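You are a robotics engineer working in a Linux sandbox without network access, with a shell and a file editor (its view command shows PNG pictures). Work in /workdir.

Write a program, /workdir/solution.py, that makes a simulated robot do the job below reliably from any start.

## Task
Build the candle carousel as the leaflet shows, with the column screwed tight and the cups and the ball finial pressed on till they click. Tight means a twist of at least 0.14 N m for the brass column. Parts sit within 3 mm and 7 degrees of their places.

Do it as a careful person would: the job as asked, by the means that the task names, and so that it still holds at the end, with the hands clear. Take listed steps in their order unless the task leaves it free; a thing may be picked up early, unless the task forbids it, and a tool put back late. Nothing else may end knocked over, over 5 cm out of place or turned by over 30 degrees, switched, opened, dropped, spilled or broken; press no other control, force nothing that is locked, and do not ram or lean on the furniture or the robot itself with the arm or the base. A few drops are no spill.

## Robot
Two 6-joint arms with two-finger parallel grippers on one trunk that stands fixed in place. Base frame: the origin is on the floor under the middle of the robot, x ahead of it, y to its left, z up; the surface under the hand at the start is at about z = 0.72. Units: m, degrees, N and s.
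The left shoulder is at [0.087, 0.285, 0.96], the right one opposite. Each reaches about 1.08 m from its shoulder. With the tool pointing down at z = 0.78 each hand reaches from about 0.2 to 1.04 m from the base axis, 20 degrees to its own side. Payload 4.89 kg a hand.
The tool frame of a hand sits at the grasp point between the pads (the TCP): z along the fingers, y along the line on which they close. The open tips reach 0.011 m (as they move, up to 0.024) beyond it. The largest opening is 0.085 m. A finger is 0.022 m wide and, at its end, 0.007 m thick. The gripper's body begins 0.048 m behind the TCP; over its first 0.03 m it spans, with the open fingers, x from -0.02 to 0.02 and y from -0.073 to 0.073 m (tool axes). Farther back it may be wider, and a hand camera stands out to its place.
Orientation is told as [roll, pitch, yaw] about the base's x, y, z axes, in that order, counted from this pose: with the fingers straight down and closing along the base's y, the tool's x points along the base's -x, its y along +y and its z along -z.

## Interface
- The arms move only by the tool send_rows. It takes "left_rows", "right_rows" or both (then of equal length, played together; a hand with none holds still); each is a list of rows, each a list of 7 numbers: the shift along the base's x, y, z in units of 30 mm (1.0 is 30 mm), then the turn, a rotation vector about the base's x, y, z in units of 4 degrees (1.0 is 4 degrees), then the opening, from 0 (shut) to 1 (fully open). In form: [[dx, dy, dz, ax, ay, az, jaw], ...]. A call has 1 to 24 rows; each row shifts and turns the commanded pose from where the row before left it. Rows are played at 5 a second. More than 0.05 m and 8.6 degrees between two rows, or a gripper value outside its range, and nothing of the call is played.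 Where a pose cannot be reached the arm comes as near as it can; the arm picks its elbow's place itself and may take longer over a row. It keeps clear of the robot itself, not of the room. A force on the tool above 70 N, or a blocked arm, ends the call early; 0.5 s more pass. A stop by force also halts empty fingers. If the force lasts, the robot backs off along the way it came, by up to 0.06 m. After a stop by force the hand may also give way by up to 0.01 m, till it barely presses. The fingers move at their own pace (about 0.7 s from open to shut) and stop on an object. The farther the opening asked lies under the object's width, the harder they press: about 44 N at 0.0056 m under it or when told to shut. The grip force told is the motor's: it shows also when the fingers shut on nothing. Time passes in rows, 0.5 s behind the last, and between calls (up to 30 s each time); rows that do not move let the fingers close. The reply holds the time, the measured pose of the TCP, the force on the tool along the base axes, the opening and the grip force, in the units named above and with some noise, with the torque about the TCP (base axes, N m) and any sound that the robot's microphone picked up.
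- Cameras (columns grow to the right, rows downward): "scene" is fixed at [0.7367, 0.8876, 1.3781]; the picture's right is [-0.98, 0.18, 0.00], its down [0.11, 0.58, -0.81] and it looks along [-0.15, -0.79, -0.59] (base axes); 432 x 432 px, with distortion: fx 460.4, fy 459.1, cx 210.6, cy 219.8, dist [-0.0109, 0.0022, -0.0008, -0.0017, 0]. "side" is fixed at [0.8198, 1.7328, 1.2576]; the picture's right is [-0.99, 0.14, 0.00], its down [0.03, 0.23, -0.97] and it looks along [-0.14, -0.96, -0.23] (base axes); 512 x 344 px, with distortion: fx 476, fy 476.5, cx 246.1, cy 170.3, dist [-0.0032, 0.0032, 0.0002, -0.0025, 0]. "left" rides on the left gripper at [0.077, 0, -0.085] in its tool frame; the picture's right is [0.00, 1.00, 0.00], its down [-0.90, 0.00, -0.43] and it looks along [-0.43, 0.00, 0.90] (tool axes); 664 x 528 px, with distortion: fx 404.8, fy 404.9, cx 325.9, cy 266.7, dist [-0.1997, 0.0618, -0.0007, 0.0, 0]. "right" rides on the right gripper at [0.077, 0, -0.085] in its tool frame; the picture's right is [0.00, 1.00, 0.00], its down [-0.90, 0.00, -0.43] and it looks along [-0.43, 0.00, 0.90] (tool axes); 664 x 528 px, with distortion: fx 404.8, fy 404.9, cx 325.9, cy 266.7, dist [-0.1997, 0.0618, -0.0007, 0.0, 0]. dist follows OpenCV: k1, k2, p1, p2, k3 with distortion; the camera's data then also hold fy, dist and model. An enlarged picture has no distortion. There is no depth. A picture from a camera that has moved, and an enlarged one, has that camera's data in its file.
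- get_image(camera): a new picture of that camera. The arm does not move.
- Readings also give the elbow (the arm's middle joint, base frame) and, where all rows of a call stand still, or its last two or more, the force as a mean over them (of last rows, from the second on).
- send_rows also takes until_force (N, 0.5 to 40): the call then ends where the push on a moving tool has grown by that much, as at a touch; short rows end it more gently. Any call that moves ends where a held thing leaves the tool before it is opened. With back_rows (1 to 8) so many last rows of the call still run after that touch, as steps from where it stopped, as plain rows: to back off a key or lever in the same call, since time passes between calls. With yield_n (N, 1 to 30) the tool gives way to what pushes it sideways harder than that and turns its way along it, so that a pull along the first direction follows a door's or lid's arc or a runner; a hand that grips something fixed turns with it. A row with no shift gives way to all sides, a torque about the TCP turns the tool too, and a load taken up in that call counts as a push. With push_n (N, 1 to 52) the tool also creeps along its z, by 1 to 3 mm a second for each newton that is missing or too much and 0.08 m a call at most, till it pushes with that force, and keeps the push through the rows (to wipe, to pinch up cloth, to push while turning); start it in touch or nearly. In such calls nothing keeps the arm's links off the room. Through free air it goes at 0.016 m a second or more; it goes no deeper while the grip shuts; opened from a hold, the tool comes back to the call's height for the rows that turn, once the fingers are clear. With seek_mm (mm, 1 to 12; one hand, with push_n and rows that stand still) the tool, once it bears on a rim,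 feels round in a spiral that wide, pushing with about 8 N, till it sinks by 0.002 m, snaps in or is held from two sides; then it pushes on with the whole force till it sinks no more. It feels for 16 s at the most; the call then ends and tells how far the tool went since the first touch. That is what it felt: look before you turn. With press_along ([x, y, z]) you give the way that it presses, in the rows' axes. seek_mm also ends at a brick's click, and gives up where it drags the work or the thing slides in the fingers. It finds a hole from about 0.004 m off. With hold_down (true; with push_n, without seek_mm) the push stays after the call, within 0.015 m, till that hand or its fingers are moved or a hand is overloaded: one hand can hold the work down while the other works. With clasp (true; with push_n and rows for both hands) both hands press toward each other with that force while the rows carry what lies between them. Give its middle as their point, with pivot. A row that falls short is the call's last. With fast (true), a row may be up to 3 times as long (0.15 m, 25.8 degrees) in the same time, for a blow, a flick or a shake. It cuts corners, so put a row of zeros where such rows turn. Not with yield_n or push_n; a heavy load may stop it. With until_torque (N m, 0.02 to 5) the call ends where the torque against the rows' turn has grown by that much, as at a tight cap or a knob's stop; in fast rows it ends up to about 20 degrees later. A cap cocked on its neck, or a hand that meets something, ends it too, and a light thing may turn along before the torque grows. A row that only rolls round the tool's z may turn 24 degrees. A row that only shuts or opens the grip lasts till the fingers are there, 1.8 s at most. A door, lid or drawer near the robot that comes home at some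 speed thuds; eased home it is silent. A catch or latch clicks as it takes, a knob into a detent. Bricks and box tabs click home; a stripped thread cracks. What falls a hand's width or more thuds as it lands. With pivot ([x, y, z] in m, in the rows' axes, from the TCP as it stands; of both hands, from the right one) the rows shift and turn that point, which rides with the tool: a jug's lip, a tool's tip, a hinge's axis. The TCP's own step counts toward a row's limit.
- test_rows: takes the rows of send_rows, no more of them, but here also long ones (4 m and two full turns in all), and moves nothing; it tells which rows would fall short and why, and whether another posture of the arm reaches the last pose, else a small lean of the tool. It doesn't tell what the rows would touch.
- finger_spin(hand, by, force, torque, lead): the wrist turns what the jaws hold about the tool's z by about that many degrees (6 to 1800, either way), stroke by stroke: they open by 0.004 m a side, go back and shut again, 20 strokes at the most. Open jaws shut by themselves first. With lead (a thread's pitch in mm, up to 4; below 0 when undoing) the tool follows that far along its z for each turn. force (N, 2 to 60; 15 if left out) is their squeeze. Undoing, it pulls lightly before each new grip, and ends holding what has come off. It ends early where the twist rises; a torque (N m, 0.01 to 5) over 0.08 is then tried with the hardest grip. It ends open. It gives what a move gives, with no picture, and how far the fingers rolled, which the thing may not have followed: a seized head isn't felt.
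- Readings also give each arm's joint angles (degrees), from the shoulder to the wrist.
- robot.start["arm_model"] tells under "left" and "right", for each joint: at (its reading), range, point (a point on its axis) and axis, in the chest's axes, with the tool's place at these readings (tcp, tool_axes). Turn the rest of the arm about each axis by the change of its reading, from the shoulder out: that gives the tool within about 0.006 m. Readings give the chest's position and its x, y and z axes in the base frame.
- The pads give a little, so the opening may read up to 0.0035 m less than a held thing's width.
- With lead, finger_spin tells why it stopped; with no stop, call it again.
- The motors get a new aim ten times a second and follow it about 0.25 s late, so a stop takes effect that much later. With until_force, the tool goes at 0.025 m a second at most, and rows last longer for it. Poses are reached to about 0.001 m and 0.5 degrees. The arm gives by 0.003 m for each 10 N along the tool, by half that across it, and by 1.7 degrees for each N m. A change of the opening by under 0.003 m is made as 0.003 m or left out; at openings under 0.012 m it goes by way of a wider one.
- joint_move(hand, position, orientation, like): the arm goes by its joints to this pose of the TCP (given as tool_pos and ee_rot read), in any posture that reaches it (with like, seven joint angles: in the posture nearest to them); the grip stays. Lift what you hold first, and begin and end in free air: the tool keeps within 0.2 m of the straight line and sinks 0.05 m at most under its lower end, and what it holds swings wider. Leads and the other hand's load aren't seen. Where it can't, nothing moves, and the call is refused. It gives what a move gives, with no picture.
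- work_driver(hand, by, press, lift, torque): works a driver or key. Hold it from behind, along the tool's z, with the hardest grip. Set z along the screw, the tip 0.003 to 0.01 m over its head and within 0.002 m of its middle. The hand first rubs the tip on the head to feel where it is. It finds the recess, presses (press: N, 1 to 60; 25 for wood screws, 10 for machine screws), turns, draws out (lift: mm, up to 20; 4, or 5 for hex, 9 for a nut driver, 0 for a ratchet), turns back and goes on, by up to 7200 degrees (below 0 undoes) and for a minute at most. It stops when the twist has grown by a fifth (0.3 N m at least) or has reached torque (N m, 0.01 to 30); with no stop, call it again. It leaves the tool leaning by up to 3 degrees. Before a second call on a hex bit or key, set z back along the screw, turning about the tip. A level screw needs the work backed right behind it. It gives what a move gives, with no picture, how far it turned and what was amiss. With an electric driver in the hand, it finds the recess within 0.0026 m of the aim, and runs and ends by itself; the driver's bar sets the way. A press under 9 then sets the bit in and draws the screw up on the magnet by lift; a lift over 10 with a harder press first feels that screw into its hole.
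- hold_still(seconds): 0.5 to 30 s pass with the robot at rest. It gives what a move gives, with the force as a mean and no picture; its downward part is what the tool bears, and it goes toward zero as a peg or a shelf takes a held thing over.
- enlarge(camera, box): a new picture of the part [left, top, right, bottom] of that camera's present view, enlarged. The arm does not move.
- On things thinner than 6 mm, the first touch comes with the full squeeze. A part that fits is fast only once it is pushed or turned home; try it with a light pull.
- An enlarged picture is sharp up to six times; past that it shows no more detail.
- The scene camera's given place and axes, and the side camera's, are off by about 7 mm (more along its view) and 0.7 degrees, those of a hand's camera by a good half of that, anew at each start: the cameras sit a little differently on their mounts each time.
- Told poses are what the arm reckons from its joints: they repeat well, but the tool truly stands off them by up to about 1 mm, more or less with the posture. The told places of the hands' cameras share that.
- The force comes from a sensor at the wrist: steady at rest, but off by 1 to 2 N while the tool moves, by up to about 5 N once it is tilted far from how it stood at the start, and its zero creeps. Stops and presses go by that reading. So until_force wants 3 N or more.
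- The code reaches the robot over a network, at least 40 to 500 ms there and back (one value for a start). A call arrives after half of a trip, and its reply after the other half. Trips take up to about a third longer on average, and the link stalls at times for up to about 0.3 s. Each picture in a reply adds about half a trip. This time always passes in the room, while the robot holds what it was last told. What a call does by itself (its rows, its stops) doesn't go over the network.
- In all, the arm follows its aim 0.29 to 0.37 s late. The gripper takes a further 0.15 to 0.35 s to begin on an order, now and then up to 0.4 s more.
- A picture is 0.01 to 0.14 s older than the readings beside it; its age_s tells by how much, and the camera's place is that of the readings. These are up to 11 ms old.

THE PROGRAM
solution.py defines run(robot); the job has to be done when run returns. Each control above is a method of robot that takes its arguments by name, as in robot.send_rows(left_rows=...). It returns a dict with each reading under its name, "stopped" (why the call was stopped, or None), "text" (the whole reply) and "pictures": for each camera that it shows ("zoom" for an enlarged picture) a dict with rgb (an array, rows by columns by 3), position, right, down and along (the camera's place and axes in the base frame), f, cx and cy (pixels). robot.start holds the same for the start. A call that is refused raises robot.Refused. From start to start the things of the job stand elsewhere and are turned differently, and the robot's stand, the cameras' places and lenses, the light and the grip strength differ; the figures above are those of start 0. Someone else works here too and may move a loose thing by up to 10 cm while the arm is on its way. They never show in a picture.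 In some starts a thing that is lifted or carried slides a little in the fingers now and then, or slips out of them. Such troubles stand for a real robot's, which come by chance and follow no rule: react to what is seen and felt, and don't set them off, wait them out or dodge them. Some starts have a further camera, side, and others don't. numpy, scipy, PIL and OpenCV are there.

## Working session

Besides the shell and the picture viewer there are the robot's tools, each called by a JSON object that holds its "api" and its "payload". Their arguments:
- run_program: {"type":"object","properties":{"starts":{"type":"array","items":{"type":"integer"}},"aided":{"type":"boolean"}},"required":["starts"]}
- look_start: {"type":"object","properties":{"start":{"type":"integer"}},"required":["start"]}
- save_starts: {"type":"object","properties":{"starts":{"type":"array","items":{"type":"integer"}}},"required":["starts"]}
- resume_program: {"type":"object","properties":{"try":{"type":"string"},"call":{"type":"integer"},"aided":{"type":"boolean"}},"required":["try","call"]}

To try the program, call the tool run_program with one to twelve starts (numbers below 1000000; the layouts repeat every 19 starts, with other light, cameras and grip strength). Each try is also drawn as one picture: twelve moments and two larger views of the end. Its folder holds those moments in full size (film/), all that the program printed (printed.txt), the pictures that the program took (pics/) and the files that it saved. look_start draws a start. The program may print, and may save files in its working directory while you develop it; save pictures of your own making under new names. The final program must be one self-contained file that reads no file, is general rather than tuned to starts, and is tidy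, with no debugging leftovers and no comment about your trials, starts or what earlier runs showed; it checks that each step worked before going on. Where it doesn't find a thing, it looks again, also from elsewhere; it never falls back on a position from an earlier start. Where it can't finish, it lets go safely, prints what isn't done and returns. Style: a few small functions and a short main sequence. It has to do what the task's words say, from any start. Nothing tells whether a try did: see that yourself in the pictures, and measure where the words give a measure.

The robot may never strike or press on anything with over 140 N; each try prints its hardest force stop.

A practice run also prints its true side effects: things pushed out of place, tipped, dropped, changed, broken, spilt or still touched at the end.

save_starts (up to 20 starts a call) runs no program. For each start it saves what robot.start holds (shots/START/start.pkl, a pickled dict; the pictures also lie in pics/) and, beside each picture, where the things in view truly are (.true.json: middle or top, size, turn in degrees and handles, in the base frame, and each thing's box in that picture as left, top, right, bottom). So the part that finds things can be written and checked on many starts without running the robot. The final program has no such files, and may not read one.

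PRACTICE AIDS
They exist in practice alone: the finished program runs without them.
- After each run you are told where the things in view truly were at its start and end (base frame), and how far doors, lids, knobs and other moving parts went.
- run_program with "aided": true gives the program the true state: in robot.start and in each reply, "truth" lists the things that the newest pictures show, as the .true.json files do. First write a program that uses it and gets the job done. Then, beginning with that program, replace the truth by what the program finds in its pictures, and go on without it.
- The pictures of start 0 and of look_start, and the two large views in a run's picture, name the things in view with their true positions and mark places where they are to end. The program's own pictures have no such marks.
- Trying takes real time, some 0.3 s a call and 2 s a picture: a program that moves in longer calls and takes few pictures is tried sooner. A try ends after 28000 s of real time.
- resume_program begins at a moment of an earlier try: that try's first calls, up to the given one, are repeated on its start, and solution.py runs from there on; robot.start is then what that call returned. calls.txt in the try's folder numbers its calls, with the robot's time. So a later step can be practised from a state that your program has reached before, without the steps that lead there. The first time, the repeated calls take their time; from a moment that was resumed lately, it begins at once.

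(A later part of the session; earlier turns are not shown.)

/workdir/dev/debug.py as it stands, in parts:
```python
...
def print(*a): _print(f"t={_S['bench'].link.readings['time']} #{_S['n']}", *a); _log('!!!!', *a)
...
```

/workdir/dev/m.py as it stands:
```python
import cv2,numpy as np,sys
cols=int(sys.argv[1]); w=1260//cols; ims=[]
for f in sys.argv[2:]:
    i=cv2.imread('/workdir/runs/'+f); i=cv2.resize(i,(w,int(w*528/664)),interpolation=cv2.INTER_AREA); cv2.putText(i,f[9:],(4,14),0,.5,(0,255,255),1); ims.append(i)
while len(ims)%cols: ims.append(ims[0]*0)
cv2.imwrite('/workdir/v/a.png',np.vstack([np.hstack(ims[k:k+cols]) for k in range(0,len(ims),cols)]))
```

```bash
cd /workdir; grep -n "not in the fingers as it was taken\|not seen in its seat\|no longer where it was\|fingers missed" solution.py; python - <<'E'
import os,json,glob
for s in (163,165):
    d=f'runs/053_start{s}/pics'
    print(s)
    out=[]
    for f in sorted(glob.glob(d+'/*.png')):
        j=f[:-4]+'.json'
        p=json.load(open(j)).get('position') if os.path.exists(j) else None
        out.append(os.path.basename(f)[:-4]+('(%.2f,%.2f,%.2f)'%tuple(p) if p else ''))
    print(len(out),' '.join(out))
E
```

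```text
1101:            raise Trouble(f"the {host.kind.name} is no longer where it was")
1416:        raise Trouble(f"the {part.kind.name} is no longer where it was")
1431:        raise Trouble(f"the fingers missed the {name}")
1468:        raise Trouble(f"the {part.kind.name} is not in the fingers as it was taken")
1664:        raise Trouble(f"the {kind.name} is not seen in its seat")
163
167 000_left(0.58,0.26,1.11) 000_right(0.63,-0.35,1.12) 000_scene(0.10,-0.02,1.63) 000_side(0.87,1.20,1.24) 004_scene(0.10,-0.02,1.63) 005_zoom(0.21,0.27,1.52) 006_zoom(0.21,-0.27,1.52) 008_zoom(0.46,-0.31,1.09) 011_zoom(0.57,-0.17,1.09) 013_zoom(0.68,-0.03,1.09) 016_zoom(0.79,0.11,1.09) 020_zoom(0.83,0.31,1.08) 023_zoom(0.70,0.10,0.97) 025_zoom(0.70,-0.04,1.01) 028_zoom(0.58,-0.10,0.97) 032_zoom(0.58,0.04,0.97) 035_zoom(0.70,-0.03,1.01) 037_zoom(0.70,-0.17,0.97) 041_zoom(0.79,0.23,1.01) 052_zoom(0.63,-0.01,1.02) 054_zoom(0.63,-0.01,1.01) 056_zoom(0.63,-0.01,1.00) 057_zoom(0.63,-0.01,1.00) 065_zoom(0.63,-0.01,1.03) 067_zoom(0.62,-0.01,1.05) 070_zoom(0.74,-0.09,1.05) 083_zoom(0.74,-0.10,0.96) 094_zoom(0.74,-0.09,0.96) 106_zoom(0.74,-0.09,0.96) 118_zoom(0.75,-0.09,0.96) 126_zoom(0.75,-0.09,0.96) 142_zoom(0.78,0.08,0.91) 150_zoom(0.74,-0.04,0.92) 153_zoom(0.74,-0.04,0.91) 155_zoom(0.74,-0.04,0.90) 156_zoom(0.74,-0.04,0.90) 162_zoom(0.74,-0.04,0.92) 164_zoom(0.74,-0.04,0.91) 178_zoom(0.91,0.05,0.91) 188_zoom(0.65,-0.14,0.92) 190_zoom(0.65,-0.14,0.91) 192_zoom(0.65,-0.14,0.90) 193_zoom(0.65,-0.14,0.90) 199_zoom(0.65,-0.14,0.92) 201_zoom(0.65,-0.14,0.91) 212_zoom(0.87,0.07,0.91) 221_zoom(0.70,-0.08,0.92) 223_zoom(0.70,-0.08,0.91) 225_zoom(0.70,-0.08,0.90) 226_zoom(0.70,-0.08,0.90) 233_zoom(0.70,-0.09,0.92) 235_zoom(0.70,-0.08,0.91) 246_zoom(0.95,0.13,0.92) 251_zoom(0.85,0.18,1.08) 253_zoom(0.75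,0.15,1.09) 257_zoom(0.69,-0.04,1.08) 259_zoom(0.57,-0.17,1.08) 261_zoom(0.45,-0.29,1.08) 264_zoom(0.78,0.12,1.09) 267_zoom(0.55,-0.11,1.09) 269_zoom(0.89,0.29,1.03) 271_zoom(0.78,0.18,1.03) 274_zoom(0.86,0.23,1.00) 277_zoom(0.90,-0.02,1.01) 279_zoom(0.80,0.17,0.91) 289_zoom(0.59,-0.09,0.92) 291_zoom(0.59,-0.09,0.91) 293_zoom(0.59,-0.09,0.90) 294_zoom(0.59,-0.09,0.90) 300_zoom(0.59,-0.09,0.92) 302_zoom(0.59,-0.09,0.91) 313_zoom(0.77,-0.03,0.92) 321_zoom(0.64,-0.16,0.95) 323_zoom(0.64,-0.15,0.94) 325_zoom(0.64,-0.15,0.92) 326_zoom(0.64,-0.15,0.92) 333_zoom(0.63,-0.16,0.94) 335_zoom(0.80,0.03,0.92) 343_zoom(0.58,-0.10,0.95) 345_zoom(0.58,-0.10,0.94) 347_zoom(0.58,-0.10,0.93) 348_zoom(0.58,-0.10,0.93) 355_zoom(0.57,-0.11,0.94) 357_zoom(0.84,0.10,0.92) 365_zoom(0.63,0.09,0.95) 367_zoom(0.63,0.09,0.94) 369_zoom(0.63,0.09,0.92) 370_zoom(0.63,0.09,0.92) 377_zoom(0.62,0.10,0.94) 379_zoom(0.86,0.17,0.90) 387_zoom(0.83,0.05,0.93) 389_zoom(0.83,0.05,0.92) 391_zoom(0.83,0.05,0.91) 392_zoom(0.83,0.05,0.91) 399_zoom(0.84,0.06,0.93) 401_zoom(0.95,0.39,0.89) 410_zoom(0.75,0.03,1.07) 412_zoom(0.75,0.03,1.06) 414_zoom(0.75,0.03,1.04) 415_zoom(0.75,0.03,1.04) 422_zoom(0.75,0.03,1.05) 424_zoom(0.64,-0.07,0.90) 432_zoom(0.72,-0.01,1.08) 434_zoom(0.71,-0.00,1.07) 436_zoom(0.72,-0.01,1.05) 437_zoom(0.72,-0.01,1.05) 443_zoom(0.71,-0.02,1.08) 449_zoom(0.38,-0.32,1.08) 451_zoom(0.50,-0.20,1.08) 453_zoom(0.62,-0.07,1.08) 456_zoom(0.75,0.06,1.08) 458_zoom(0.78,0.18,1.04) 460_zoom(0.78,0.12,1.09) 462_zoom(0.56,-0.11,1.09) 465_zoom(0.72,-0.00,1.07) 473_zoom(0.74,0.00,1.07) 475_zoom(0.73,0.01,1.06) 477_zoom(0.74,0.01,1.04) 478_zoom(0.74,0.01,1.04) 484_zoom(0.73,0.00,1.07) 487_zoom(0.53,-0.22,0.91) 497_zoom(0.71,-0.09,1.07) 499_zoom(0.72,-0.08,1.05) 501_zoom(0.72,-0.08,1.04) 502_zoom(0.72,-0.08,1.04) 508_zoom(0.72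,-0.09,1.06) 510_zoom(0.36,-0.14,0.93) 520_zoom(0.65,-0.01,1.07) 522_zoom(0.65,-0.03,1.06) 524_zoom(0.65,-0.02,1.04) 525_zoom(0.65,-0.02,1.04) 531_zoom(0.65,-0.02,1.07) 533_zoom(0.41,-0.10,0.93) 542_zoom(0.69,0.01,1.07) 544_zoom(0.68,0.01,1.06) 546_zoom(0.69,0.01,1.04) 547_zoom(0.69,0.01,1.04) 554_zoom(0.69,0.01,1.07) 556_zoom(0.28,-0.27,0.88) 565_zoom(0.65,-0.07,1.05) 567_zoom(0.66,-0.08,1.04) 569_zoom(0.66,-0.07,1.03) 570_zoom(0.66,-0.07,1.03) 576_zoom(0.65,-0.08,1.05) 580_zoom(0.54,-0.39,0.90) 589_zoom(0.74,-0.05,1.07) 591_zoom(0.74,-0.03,1.06) 593_zoom(0.74,-0.04,1.04) 594_zoom(0.74,-0.04,1.04) 604_zoom(0.74,-0.05,1.07) 606_zoom(0.75,-0.03,1.06) 608_zoom(0.74,-0.04,1.04) 609_zoom(0.74,-0.04,1.04) 616_zoom(0.74,-0.04,1.07) 619_zoom(0.78,0.22,0.91) 627_zoom(0.89,0.35,0.81) 629_zoom(0.89,0.34,0.80) 631_zoom(0.89,0.34,0.79) 637_zoom(0.87,0.26,0.92) 646_zoom(0.70,0.05,1.08) 648_zoom(0.70,0.05,1.07) 650_zoom(0.70,0.05,1.06) 651_zoom(0.70,0.05,1.06) 657_zoom(0.70,0.05,1.08) 659_zoom(0.70,0.05,1.07) 667_zoom(0.78,0.12,1.09) 669_zoom(0.55,-0.11,1.09)
165
163 000_left(0.65,0.27,1.05) 000_right(0.63,-0.37,1.06) 000_scene(0.84,0.74,1.81) 000_side(1.04,1.49,1.17) 004_scene(0.84,0.74,1.81) 005_zoom(0.21,0.27,1.52) 006_zoom(0.21,-0.28,1.52) 009_zoom(0.80,0.21,1.08) 013_zoom(0.77,0.01,1.09) 016_zoom(0.66,-0.14,1.09) 019_zoom(0.55,-0.28,1.09) 021_zoom(0.44,-0.41,1.09) 024_zoom(0.52,-0.09,0.97) 026_zoom(0.64,-0.16,1.01) 029_zoom(0.64,-0.30,0.97) 034_zoom(0.67,-0.03,0.97) 036_zoom(0.59,-0.11,1.00) 039_zoom(0.50,-0.20,0.97) 042_zoom(0.76,0.11,1.01) 052_zoom(0.57,-0.13,1.02) 054_zoom(0.57,-0.13,1.01) 057_zoom(0.57,-0.13,1.00) 058_zoom(0.57,-0.13,1.00) 065_zoom(0.57,-0.13,1.02) 068_zoom(0.57,-0.13,1.05) 071_zoom(0.67,-0.23,1.05) 084_zoom(0.67,-0.23,0.96) 096_zoom(0.67,-0.23,0.96) 107_zoom(0.67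,-0.23,0.96) 119_zoom(0.67,-0.23,0.96) 128_zoom(0.67,-0.23,0.96) 144_zoom(0.86,-0.04,0.91) 153_zoom(0.64,-0.22,0.92) 156_zoom(0.64,-0.22,0.91) 158_zoom(0.64,-0.22,0.90) 159_zoom(0.64,-0.22,0.90) 166_zoom(0.64,-0.21,0.93) 168_zoom(0.64,-0.21,0.91) 179_zoom(0.83,-0.08,0.91) 189_zoom(0.59,-0.27,0.92) 191_zoom(0.59,-0.27,0.91) 193_zoom(0.59,-0.27,0.90) 194_zoom(0.59,-0.27,0.90) 200_zoom(0.59,-0.28,0.92) 203_zoom(0.59,-0.27,0.91) 215_zoom(0.89,0.15,0.90) 223_zoom(0.84,0.17,1.09) 227_zoom(0.77,-0.04,1.08) 229_zoom(0.66,-0.15,1.08) 231_zoom(0.53,-0.27,1.08) 233_zoom(0.41,-0.40,1.08) 236_zoom(0.72,-0.01,1.09) 238_zoom(0.49,-0.24,1.09) 242_zoom(0.93,0.25,1.03) 244_zoom(0.82,0.14,1.03) 246_zoom(0.81,0.16,0.90) 256_zoom(0.57,-0.05,0.92) 258_zoom(0.57,-0.05,0.91) 260_zoom(0.57,-0.05,0.90) 261_zoom(0.57,-0.05,0.90) 267_zoom(0.57,-0.05,0.92) 269_zoom(0.58,-0.05,0.91) 279_zoom(0.81,0.13,0.90) 289_zoom(0.53,-0.08,0.91) 291_zoom(0.53,-0.09,0.90) 293_zoom(0.53,-0.09,0.88) 296_zoom(0.56,-0.08,1.14) 299_zoom(0.53,-0.08,0.91) 301_zoom(0.53,-0.08,0.90) 303_zoom(0.53,-0.09,0.88) 307_zoom(0.56,-0.08,1.14) 311_zoom(0.81,0.11,0.91) 313_zoom(0.81,0.11,0.90) 315_zoom(0.81,0.11,0.89) 321_zoom(0.76,0.02,1.04) 325_zoom(0.72,-0.05,1.08) 327_zoom(0.59,-0.18,1.08) 329_zoom(0.46,-0.30,1.08) 331_zoom(0.34,-0.42,1.08) 333_zoom(0.72,-0.01,1.09) 335_zoom(0.49,-0.24,1.09) 338_zoom(0.76,0.04,0.88) 347_zoom(0.48,-0.08,0.87) 349_zoom(0.49,-0.09,0.86) 351_zoom(0.49,-0.09,0.85) 352_zoom(0.49,-0.09,0.85) 359_zoom(0.47,-0.07,0.87) 361_zoom(0.52,-0.12,0.91) 371_zoom(0.82,-0.01,0.94) 380_zoom(0.67,-0.15,0.96) 382_zoom(0.67,-0.15,0.95) 384_zoom(0.67,-0.15,0.94) 385_zoom(0.67,-0.15,0.94) 391_zoom(0.67,-0.15,0.96) 393_zoom(0.87,0.03,0.94) 401_zoom(0.62,-0.12,0.96) 404_zoom(0.62,-0.13,0.95) 406_zoom(0.62,-0.13,0.94) 407_zoom(0.62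,-0.13,0.94) 413_zoom(0.62,-0.13,0.96) 415_zoom(0.82,-0.06,0.92) 423_zoom(0.56,-0.04,0.95) 425_zoom(0.56,-0.04,0.94) 427_zoom(0.56,-0.05,0.93) 428_zoom(0.56,-0.05,0.93) 435_zoom(0.56,-0.04,0.95) 439_zoom(0.84,0.09,0.90) 448_zoom(0.47,-0.14,0.93) 450_zoom(0.47,-0.14,0.92) 453_zoom(0.48,-0.14,0.91) 454_zoom(0.48,-0.14,0.91) 460_zoom(0.46,-0.14,0.93) 462_zoom(0.72,0.22,0.89) 471_zoom(0.61,-0.09,1.07) 473_zoom(0.61,-0.09,1.06) 475_zoom(0.61,-0.09,1.04) 476_zoom(0.61,-0.09,1.04) 483_zoom(0.61,-0.09,1.05) 485_zoom(0.49,-0.24,0.93) 493_zoom(0.62,-0.11,1.07) 495_zoom(0.60,-0.12,1.06) 497_zoom(0.61,-0.12,1.04) 498_zoom(0.61,-0.12,1.04) 504_zoom(0.61,-0.12,1.07) 507_zoom(0.43,-0.18,0.94) 516_zoom(0.62,-0.18,1.08) 518_zoom(0.63,-0.19,1.07) 520_zoom(0.62,-0.19,1.05) 521_zoom(0.62,-0.19,1.05) 527_zoom(0.63,-0.18,1.08) 529_zoom(0.39,-0.22,0.94) 538_zoom(0.67,-0.16,1.08) 540_zoom(0.67,-0.15,1.07) 542_zoom(0.67,-0.16,1.05) 543_zoom(0.67,-0.16,1.05) 549_zoom(0.66,-0.16,1.08) 551_zoom(0.33,-0.25,0.93) 560_zoom(0.59,-0.15,1.07) 562_zoom(0.59,-0.17,1.06) 565_zoom(0.59,-0.16,1.04) 566_zoom(0.59,-0.16,1.04) 572_zoom(0.60,-0.16,1.07) 574_zoom(0.45,-0.29,0.93) 582_zoom(0.67,-0.12,1.07) 584_zoom(0.65,-0.12,1.06) 586_zoom(0.66,-0.12,1.04) 587_zoom(0.66,-0.12,1.04) 593_zoom(0.66,-0.12,1.07) 595_zoom(0.35,-0.48,0.90) 606_zoom(0.66,-0.20,1.07) 608_zoom(0.67,-0.19,1.06) 610_zoom(0.66,-0.20,1.04) 611_zoom(0.66,-0.20,1.04) 620_zoom(0.67,-0.20,1.06) 622_zoom(0.81,0.24,0.91) 632_zoom(0.52,-0.24,1.00) 634_zoom(0.52,-0.24,0.99) 636_zoom(0.53,-0.23,0.98) 637_zoom(0.53,-0.23,0.98) 643_zoom(0.50,-0.25,0.99) 645_zoom(0.57,-0.19,1.07) 656_zoom(0.72,-0.01,1.09) 658_zoom(0.49,-0.24,1.09)
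```

```bash
cd /workdir; python dev/m.py 4 $(for n in 246 274 279 424 432 437 443 453 465 473 484 619; do echo 053_start163/pics/${n}_zoom.png; done); cp v/a.png v/e163.png; python dev/m.py 4 $(for n in 215 242 246 279 289 293 296 303 311 321 338 361; do echo 053_start165/pics/${n}_zoom.png; done); cp v/a.png v/e165.png; sed -n 1405,1500p solution.py; sed -n 1625,1680p solution.py
```

```text
            handy.append(place)
    part.place = before
    return handy


# ---------------------------------------------------------------- handling parts

def take_aim(bench, part):
    """Has a last, close look at a loose part before the fingers go for it."""
    view = bench.snap(part.corners, 10)
    if not bench.confirm(part, [view], (3, 3, part.doubt, 2 * part.doubt, 2 * part.doubt, 3), (7, 7, 1, 3, 3, 12)):
        raise Trouble(f"the {part.kind.name} is no longer where it was")


def close_on(bench, way):
    hand, name = way.hand, way.thing.kind.name
    take_aim(bench, way.thing)
    tool = way.thing.place @ way.approach
    hand.move(tool @ shift(z=-35))
    hand.feel(tool)
    if norm(step_between(hand.pose, tool)[:3]) > 2.5 * MM:
        tips = [shift(0, side * (hand.width / 2 + 3.5), fingertip(hand.width)) for side in (-1, 1)]
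        bench.things += [Thing(BUMP, hand.pose @ tip) for tip in tips]
        raise Trouble(f"the fingers met something beside the {name}")
    hand.set_jaws(0)
    if not hand.grips(way.width):
        raise Trouble(f"the fingers missed the {name}")


def draw_out(hand, kind):
    """Draws the gripped part out of its tray and weighs it. If the tray hangs on, both are set down again."""
    start = hand.pose
    hand.rise(DRAW)
    if hand.tare[2] - hand.reading("force")[2] > WEIGHTS.get(kind, 0) + 2.2:
        hand.move(start)
        raise Trouble(f"the {kind.name} sticks in its tray")


def pick_up(bench, way):
    hand = way.hand
    hand.opening = agape(way.width)
    bench.go(hand, way.thing.place @ way.approach @ shift(z=-60))
    try:
        close_on(bench, way)
        draw_out(hand, way.thing.kind)
    except Trouble:
        bench.forget(way.thing)
        raise
    hand.held, hand.grip, hand.span = way.thing, inv(way.hold), way.width
    way.thing.doubt = max(way.thing.doubt, angle(way.hold[:3, 1], way.approach[:3, 1]) / 15)
    hand.rise(LIFT - DRAW)


def measure_grip(bench, hand):
    """Looks how the held part sits between the pads; it may have slid along them."""
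    part, doubt, here, views = hand.held, hand.held.doubt, hand.pose, []
    aside = 8 * (part.kind is VANE and hand.room(hand.joints, bench.obstacles(hand), hand.width) > 12)
    for offset in ((0, aside, -26), (0, -aside, -13), (0, 0, 0)):
        hand.move(here @ shift(*offset))
        views.append(bench.snap(part.corners[part.kind.shape.points[:, 0] < 37 * MM], 8))
    views[-1].retakes = views[:-1]
    sigmas = (0.5 + doubt, 0.4, doubt, 0.5, 2 * doubt, 0.8), (3, 0.5, 5, 1, 4, 2)
    if not bench.confirm(part, views[-1:], *sigmas, frame=hand.pose @ shift(z=20)):
        raise Trouble(f"the {part.kind.name} is not in the fingers as it was taken")
    hand.grip = inv(hand.pose) @ part.place


def tool_for(hand, goal):
    """The tool's pose that has the held part at the goal; a round part keeps its turn about its axis."""
    if hand.held.kind is not VANE:
        axis = hand.held.place[:3, 2]
        upright = turn(unit(np.cross(axis, goal[:3, 2])), angle(axis, goal[:3, 2]))
        goal = pose(goal[:3, 3], (upright @ hand.held.place)[:3, :3])
    return goal @ inv(hand.grip)


def carry(bench, hand, goals, lift):
    """Takes the held part to a height above the handiest goal; returns the index of that goal."""
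    tools = np.reshape([goal @ spins(hand.held.kind, goal) for goal in goals], (-1, 4, 4)) @ inv(hand.grip)
    _, k = easiest(hand, tools, lift, hand.span, bench.obstacles(hand), hand.joints)
    if k is None:
        raise Trouble(f"the {hand.held.kind.name} can't be brought to its place in this grip")
    bench.go(hand, shift(z=lift) @ tools[k])
    return k * len(goals) // len(tools)


def let_go(hand):
    """Opens the fingers a little, and draws them back as far as the arm's reach allows."""
    hand.relax()
    hand.held = None
    hand.set_jaws(agape(hand.width + 2))
    ways = np.array([hand.pose @ shift(z=-back) for back in (60, 45, 30)])
    for tool in ways[np.isfinite(hand.arm.solve(ways)).all(1)][:1]:
        hand.move(tool)


    part, snaps = hand.held, bench.link.snaps
    depth, proud = SEATS[part.kind][2:]
    enough = proud + min(3.5, (depth - proud) / 2)
    for across, along in ((0, 0), (0, 0), (0, -1), (0, 1), (0, -2), (1.2, 0), (-1.2, 0), (0, 2)):
        measure_grip(bench, hand)
        bench.track(host, bench.snap(host.corners, 8))
        tool = tool_for(hand, host.place @ seat)
        if norm((tool - hand.pose)[:2, 3]) > 8 * MM:
            raise Trouble(f"the seat for the {part.kind.name} is not where the way was planned to")
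        aside = pose(moved(turn(Z, heading(hand.pose[:3, 1])), (across, along, 0)) * MM)
        height = lower(hand, aside @ tool, depth, enough)
        if -5.5 < height < enough or bench.link.snaps > snaps:
            return
        if part.kind is VANE and abs(height - depth) < 7:
            sight = (part.place - hand.pose @ hand.mount)[:3, 3]
            hand.grip, part.doubt = inv(hand.pose) @ shift(*sight / sight[2] * (depth - height)) @ part.place, 0.3
        hand.rise(depth + HOVER - height)
    raise Trouble(f"the {part.kind.name} does not go into its seat")


def place_part(bench, kind):
    """Brings one part of a kind to an open seat, and looks whether it stays there."""
    seats, (depth, proud) = bench.open_seats(kind), SEATS[kind][2:]
    goals = [host.place @ seat for host, seat in seats]
    if not bench.active.held:
        if kind is HUB:
            clear_finial(bench)
        fetch(bench, kind, goals, depth + HOVER)
    hand, part, snaps = bench.active, bench.active.held, bench.link.snaps
    if not part or part.kind is not kind:
        lay_aside(bench)
        return
    host, seat = seats[carry(bench, hand, goals, depth + HOVER)]
    insert(bench, hand, host, seat)
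    let_go(hand)
    spin = turn(Z, heading((inv(host.place @ seat) @ part.place)[:3, 0]) * (kind is HUB))
    part.fast = bench.link.snaps > snaps
    part.host, part.seat = host, seat @ spin @ shift(z=0 if part.fast else proud)
    if not bench.check_seat(part, [bench.snap(part.corners, 10)]):
        raise Trouble(f"the {kind.name} is not seen in its seat")


# ---------------------------------------------------------------- making parts fast

TIGHT = 0.21  # N m: the 0.14 that are asked for, with a margin for the wrist sensor's error


def come_over(bench, part, height, opening, tilts=(0,)):
    """Brings the handier hand over a fitted part; returns the hand, and the tool's pose that has the fingertips at
    that height (mm) of the part. A hand that must tilt to reach a cup lays its lower fingertip across the rim."""
    options = []
    for hand, tilt in itertools.product(bench.hands, tilts):
        tip = shift(0, 6 * np.sign(tilt) * (part.kind is CUP), -fingertip(opening))
        stands = spins(part.kind, part.place) @ shift(z=height) @ turn(X, tilt) @ DOWN @ tip
        cost, k = easiest(hand, part.place @ stands, 60, opening, bench.obstacles(hand, part), hand.joints)
        if k is not None:
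```

View /workdir/v/e163.png

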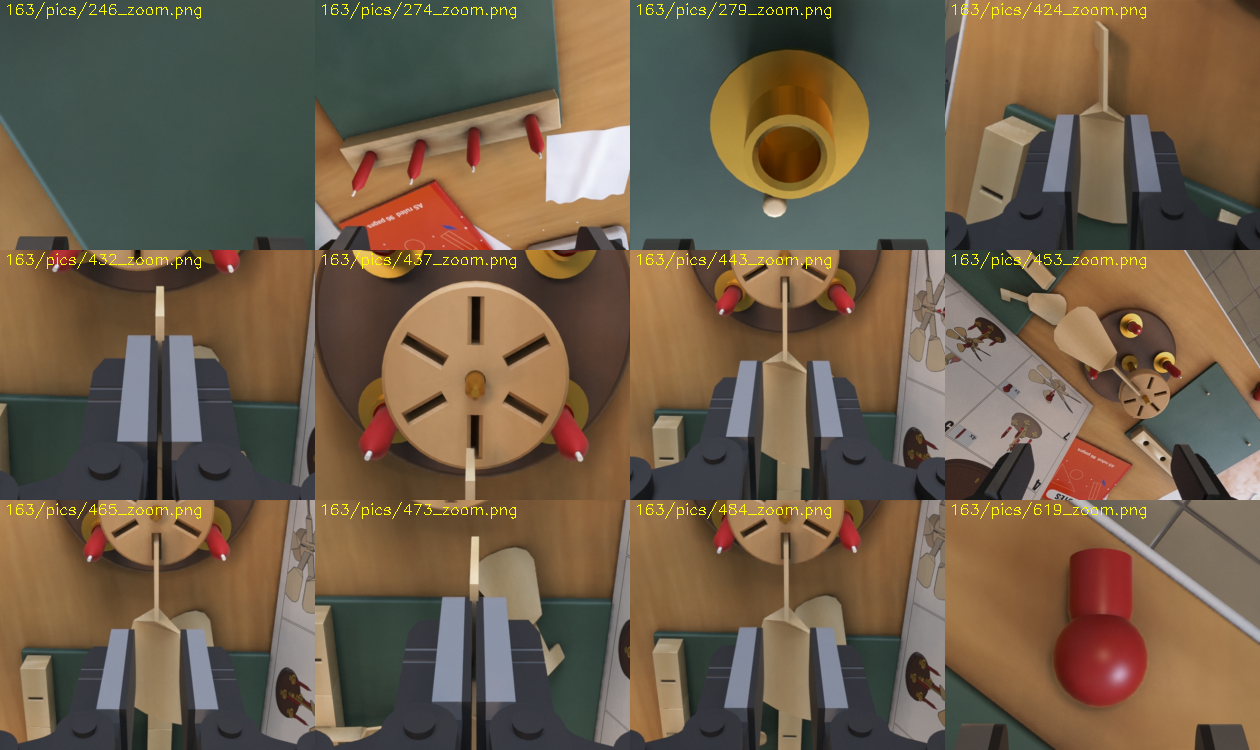

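View /workdir/v/e165.png

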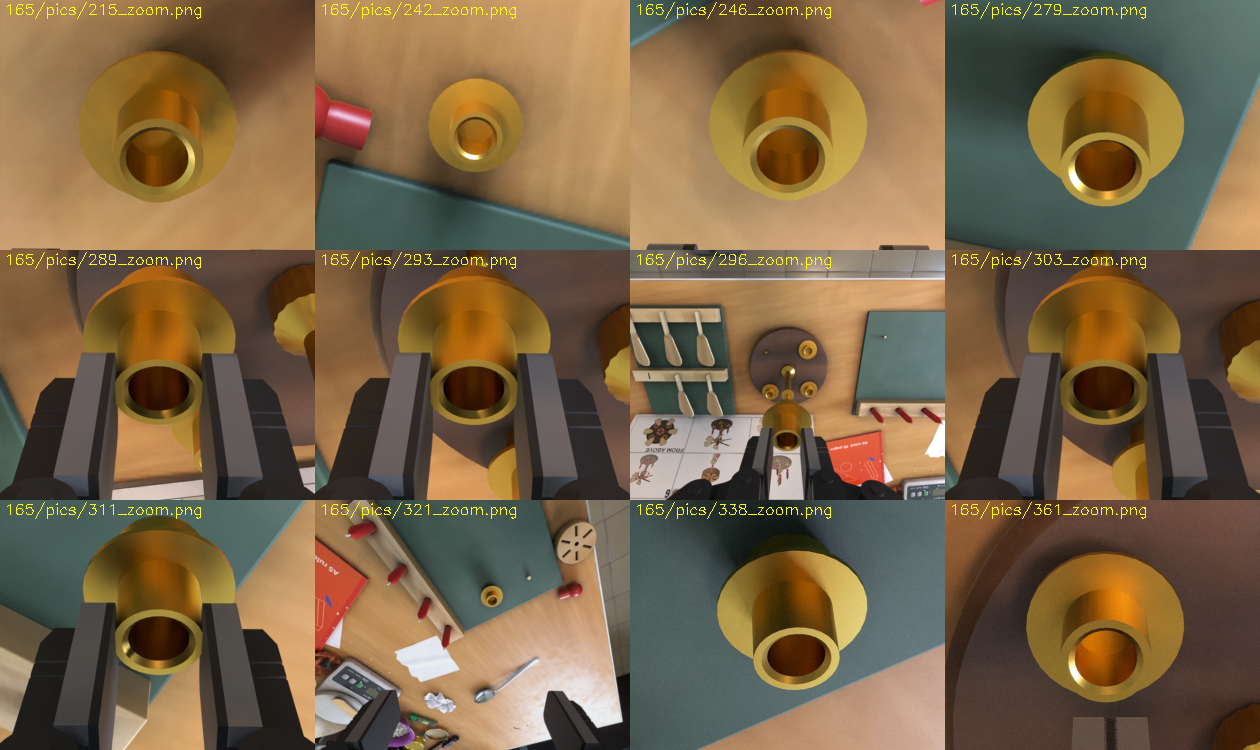

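```bash
cd /workdir; python dev/m.py 4 $(for d in runs/053_*; do echo ${d#runs/}/pics/$(ls $d/pics | grep png | tail -2 | head -1); done); cp v/a.png v/end2.png
python - <<'E'
import cv2,glob,numpy as np
ims=[]
for d in sorted(glob.glob('/workdir/runs/053_*')):
    i=cv2.imread(sorted(glob.glob(d+'/film/*.png'))[-1]); i=cv2.resize(i,(380,380)); cv2.putText(i,d[-3:],(4,16),0,.6,(0,255,255),1); ims.append(i)
ims+= [ims[0]*0]*2
cv2.imwrite('/workdir/v/end3.png',np.vstack([np.hstack(ims[k:k+4]) for k in (0,4,8)]))
E
python -m py_compile solution.py && echo compiles; grep -nE "^(import|from) " solution.py; grep -nE "open\(|imwrite|imread|pickle|truth|np\.load|np\.save|TODO|debug" solution.py; grep -n "print(" solution.py; tail -45 solution.py
```

```text
compiles
6:import itertools
7:from collections import namedtuple
8:from contextlib import suppress
9:from functools import cache, cached_property, partial
11:import cv2
12:import numpy as np
13:from numpy.linalg import inv, norm
14:from scipy.linalg import block_diag
15:from scipy.spatial import ConvexHull, cKDTree
16:from scipy.spatial.transform import Rotation
1808:            print(f"Trouble: {trouble}.")
1826:    print(f"Not done: {undone}." if undone else "The carousel is built.")
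1835:            print(f"Trouble: {trouble}.")
    failures, inspected = int(any(bench.missing(kind) for kind in KIT)), False
    for _ in range(80):
        try:
            if failures:
                recover(bench, failures)
            step = next_step(bench)
            if not step and inspected:
                return
            (step or bench.inspect)()
            failures, inspected = 0, not step
            for hand in bench.hands:
                hand.arm.failed.clear()
        except Trouble as trouble:
            print(f"Trouble: {trouble}.")
            if failures:
                bench.active.arm.failed.append(bench.active.joints)
            with suppress(Trouble):
                back_off(bench)
            failures += 1
            if failures > 9:
                return


def finish(bench):
    """Lets go, takes the hands away, and tells what is not done."""
    for action in (lay_aside, lambda bench: bench.park(bench.active)):
        with suppress(Trouble):
            action(bench)
    left = {kind.name: count - sum(part.fast or not SEATS[kind][3] for part in bench.fitted(kind))
            for kind, count in KIT.items()}
    undone = ", ".join(f"{count} x {name}" for name, count in left.items() if count)
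    print(f"Not done: {undone}." if undone else "The carousel is built.")


def run(robot):
    bench = Bench(robot)
    for _ in range(3):
        try:
            bench.get_bearings()
        except Trouble as trouble:
            print(f"Trouble: {trouble}.")
        else:
            build(bench)
            break
    finish(bench)
```

View /workdir/v/end2.png

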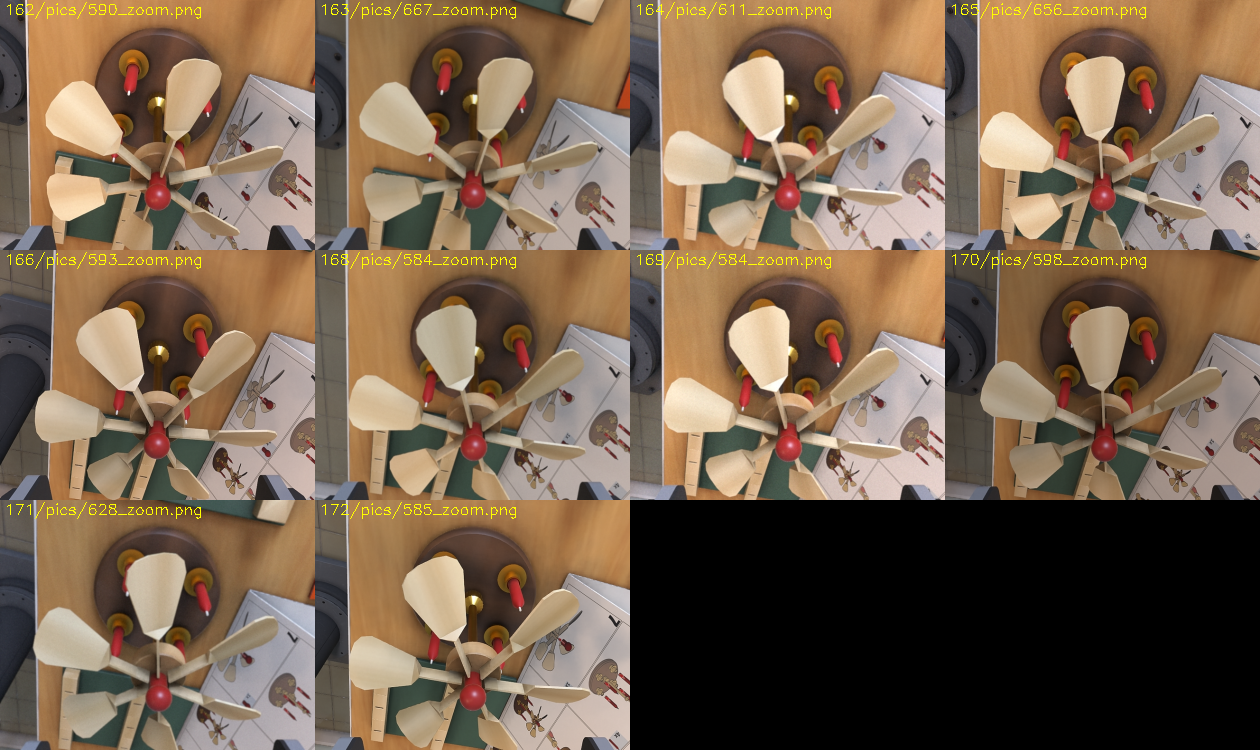

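View /workdir/v/end3.png

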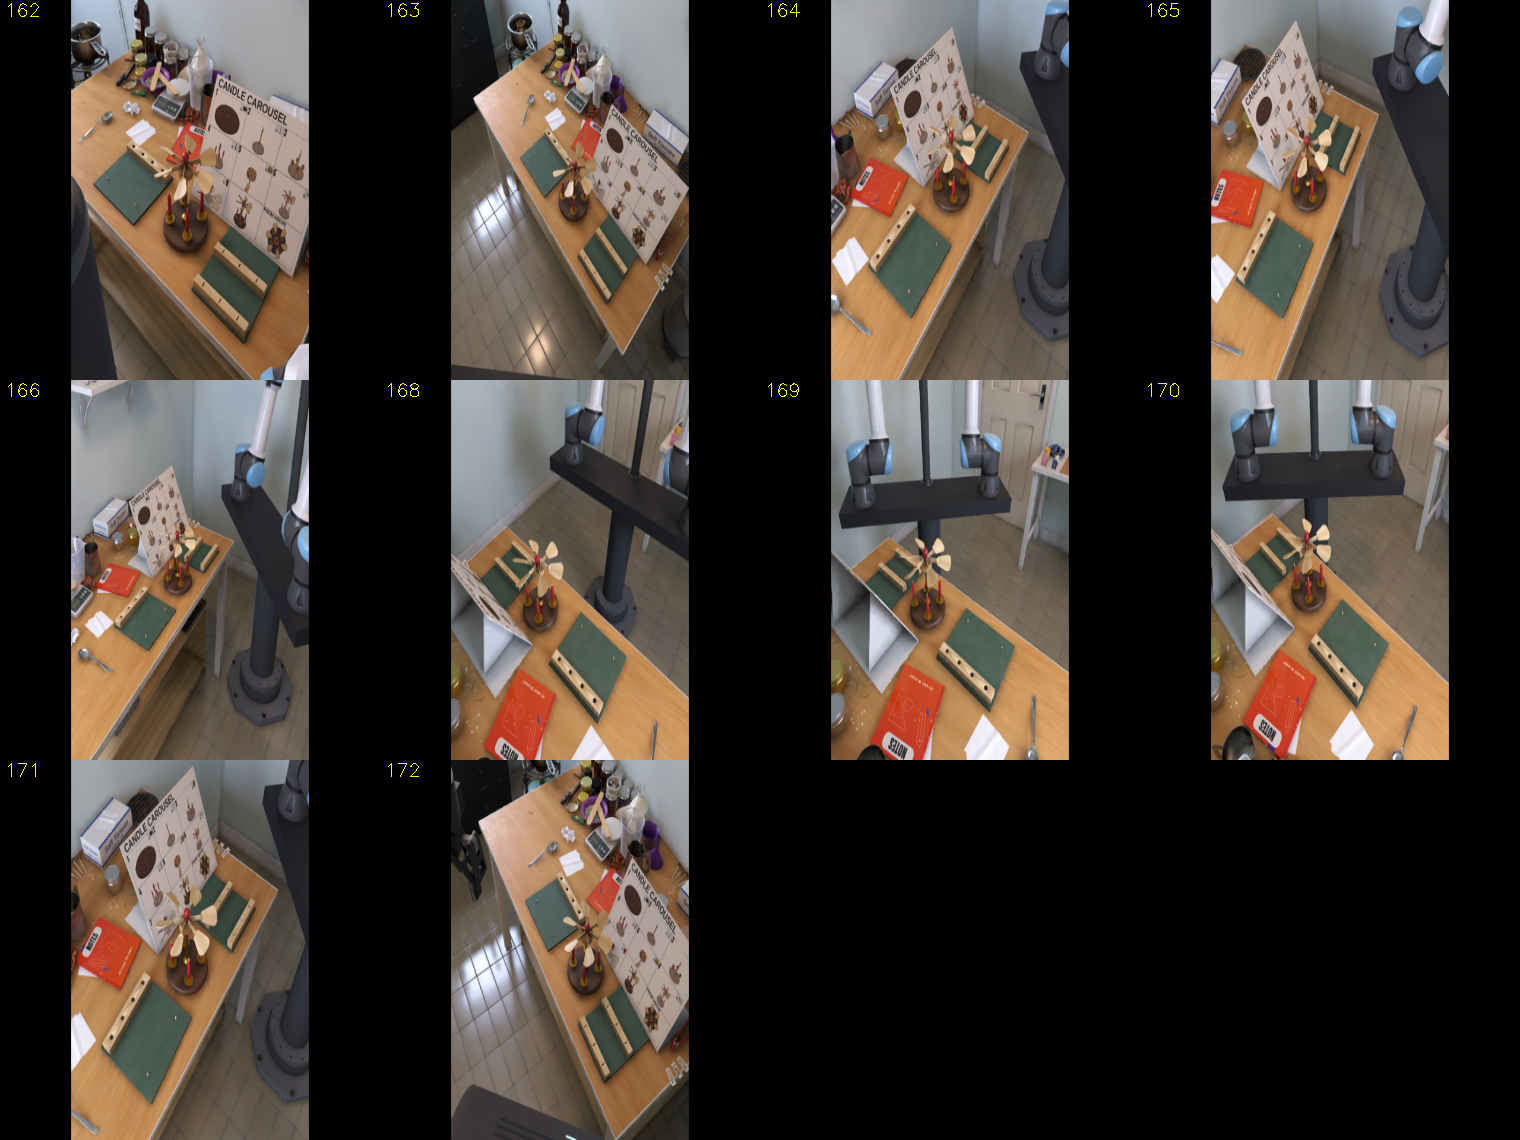

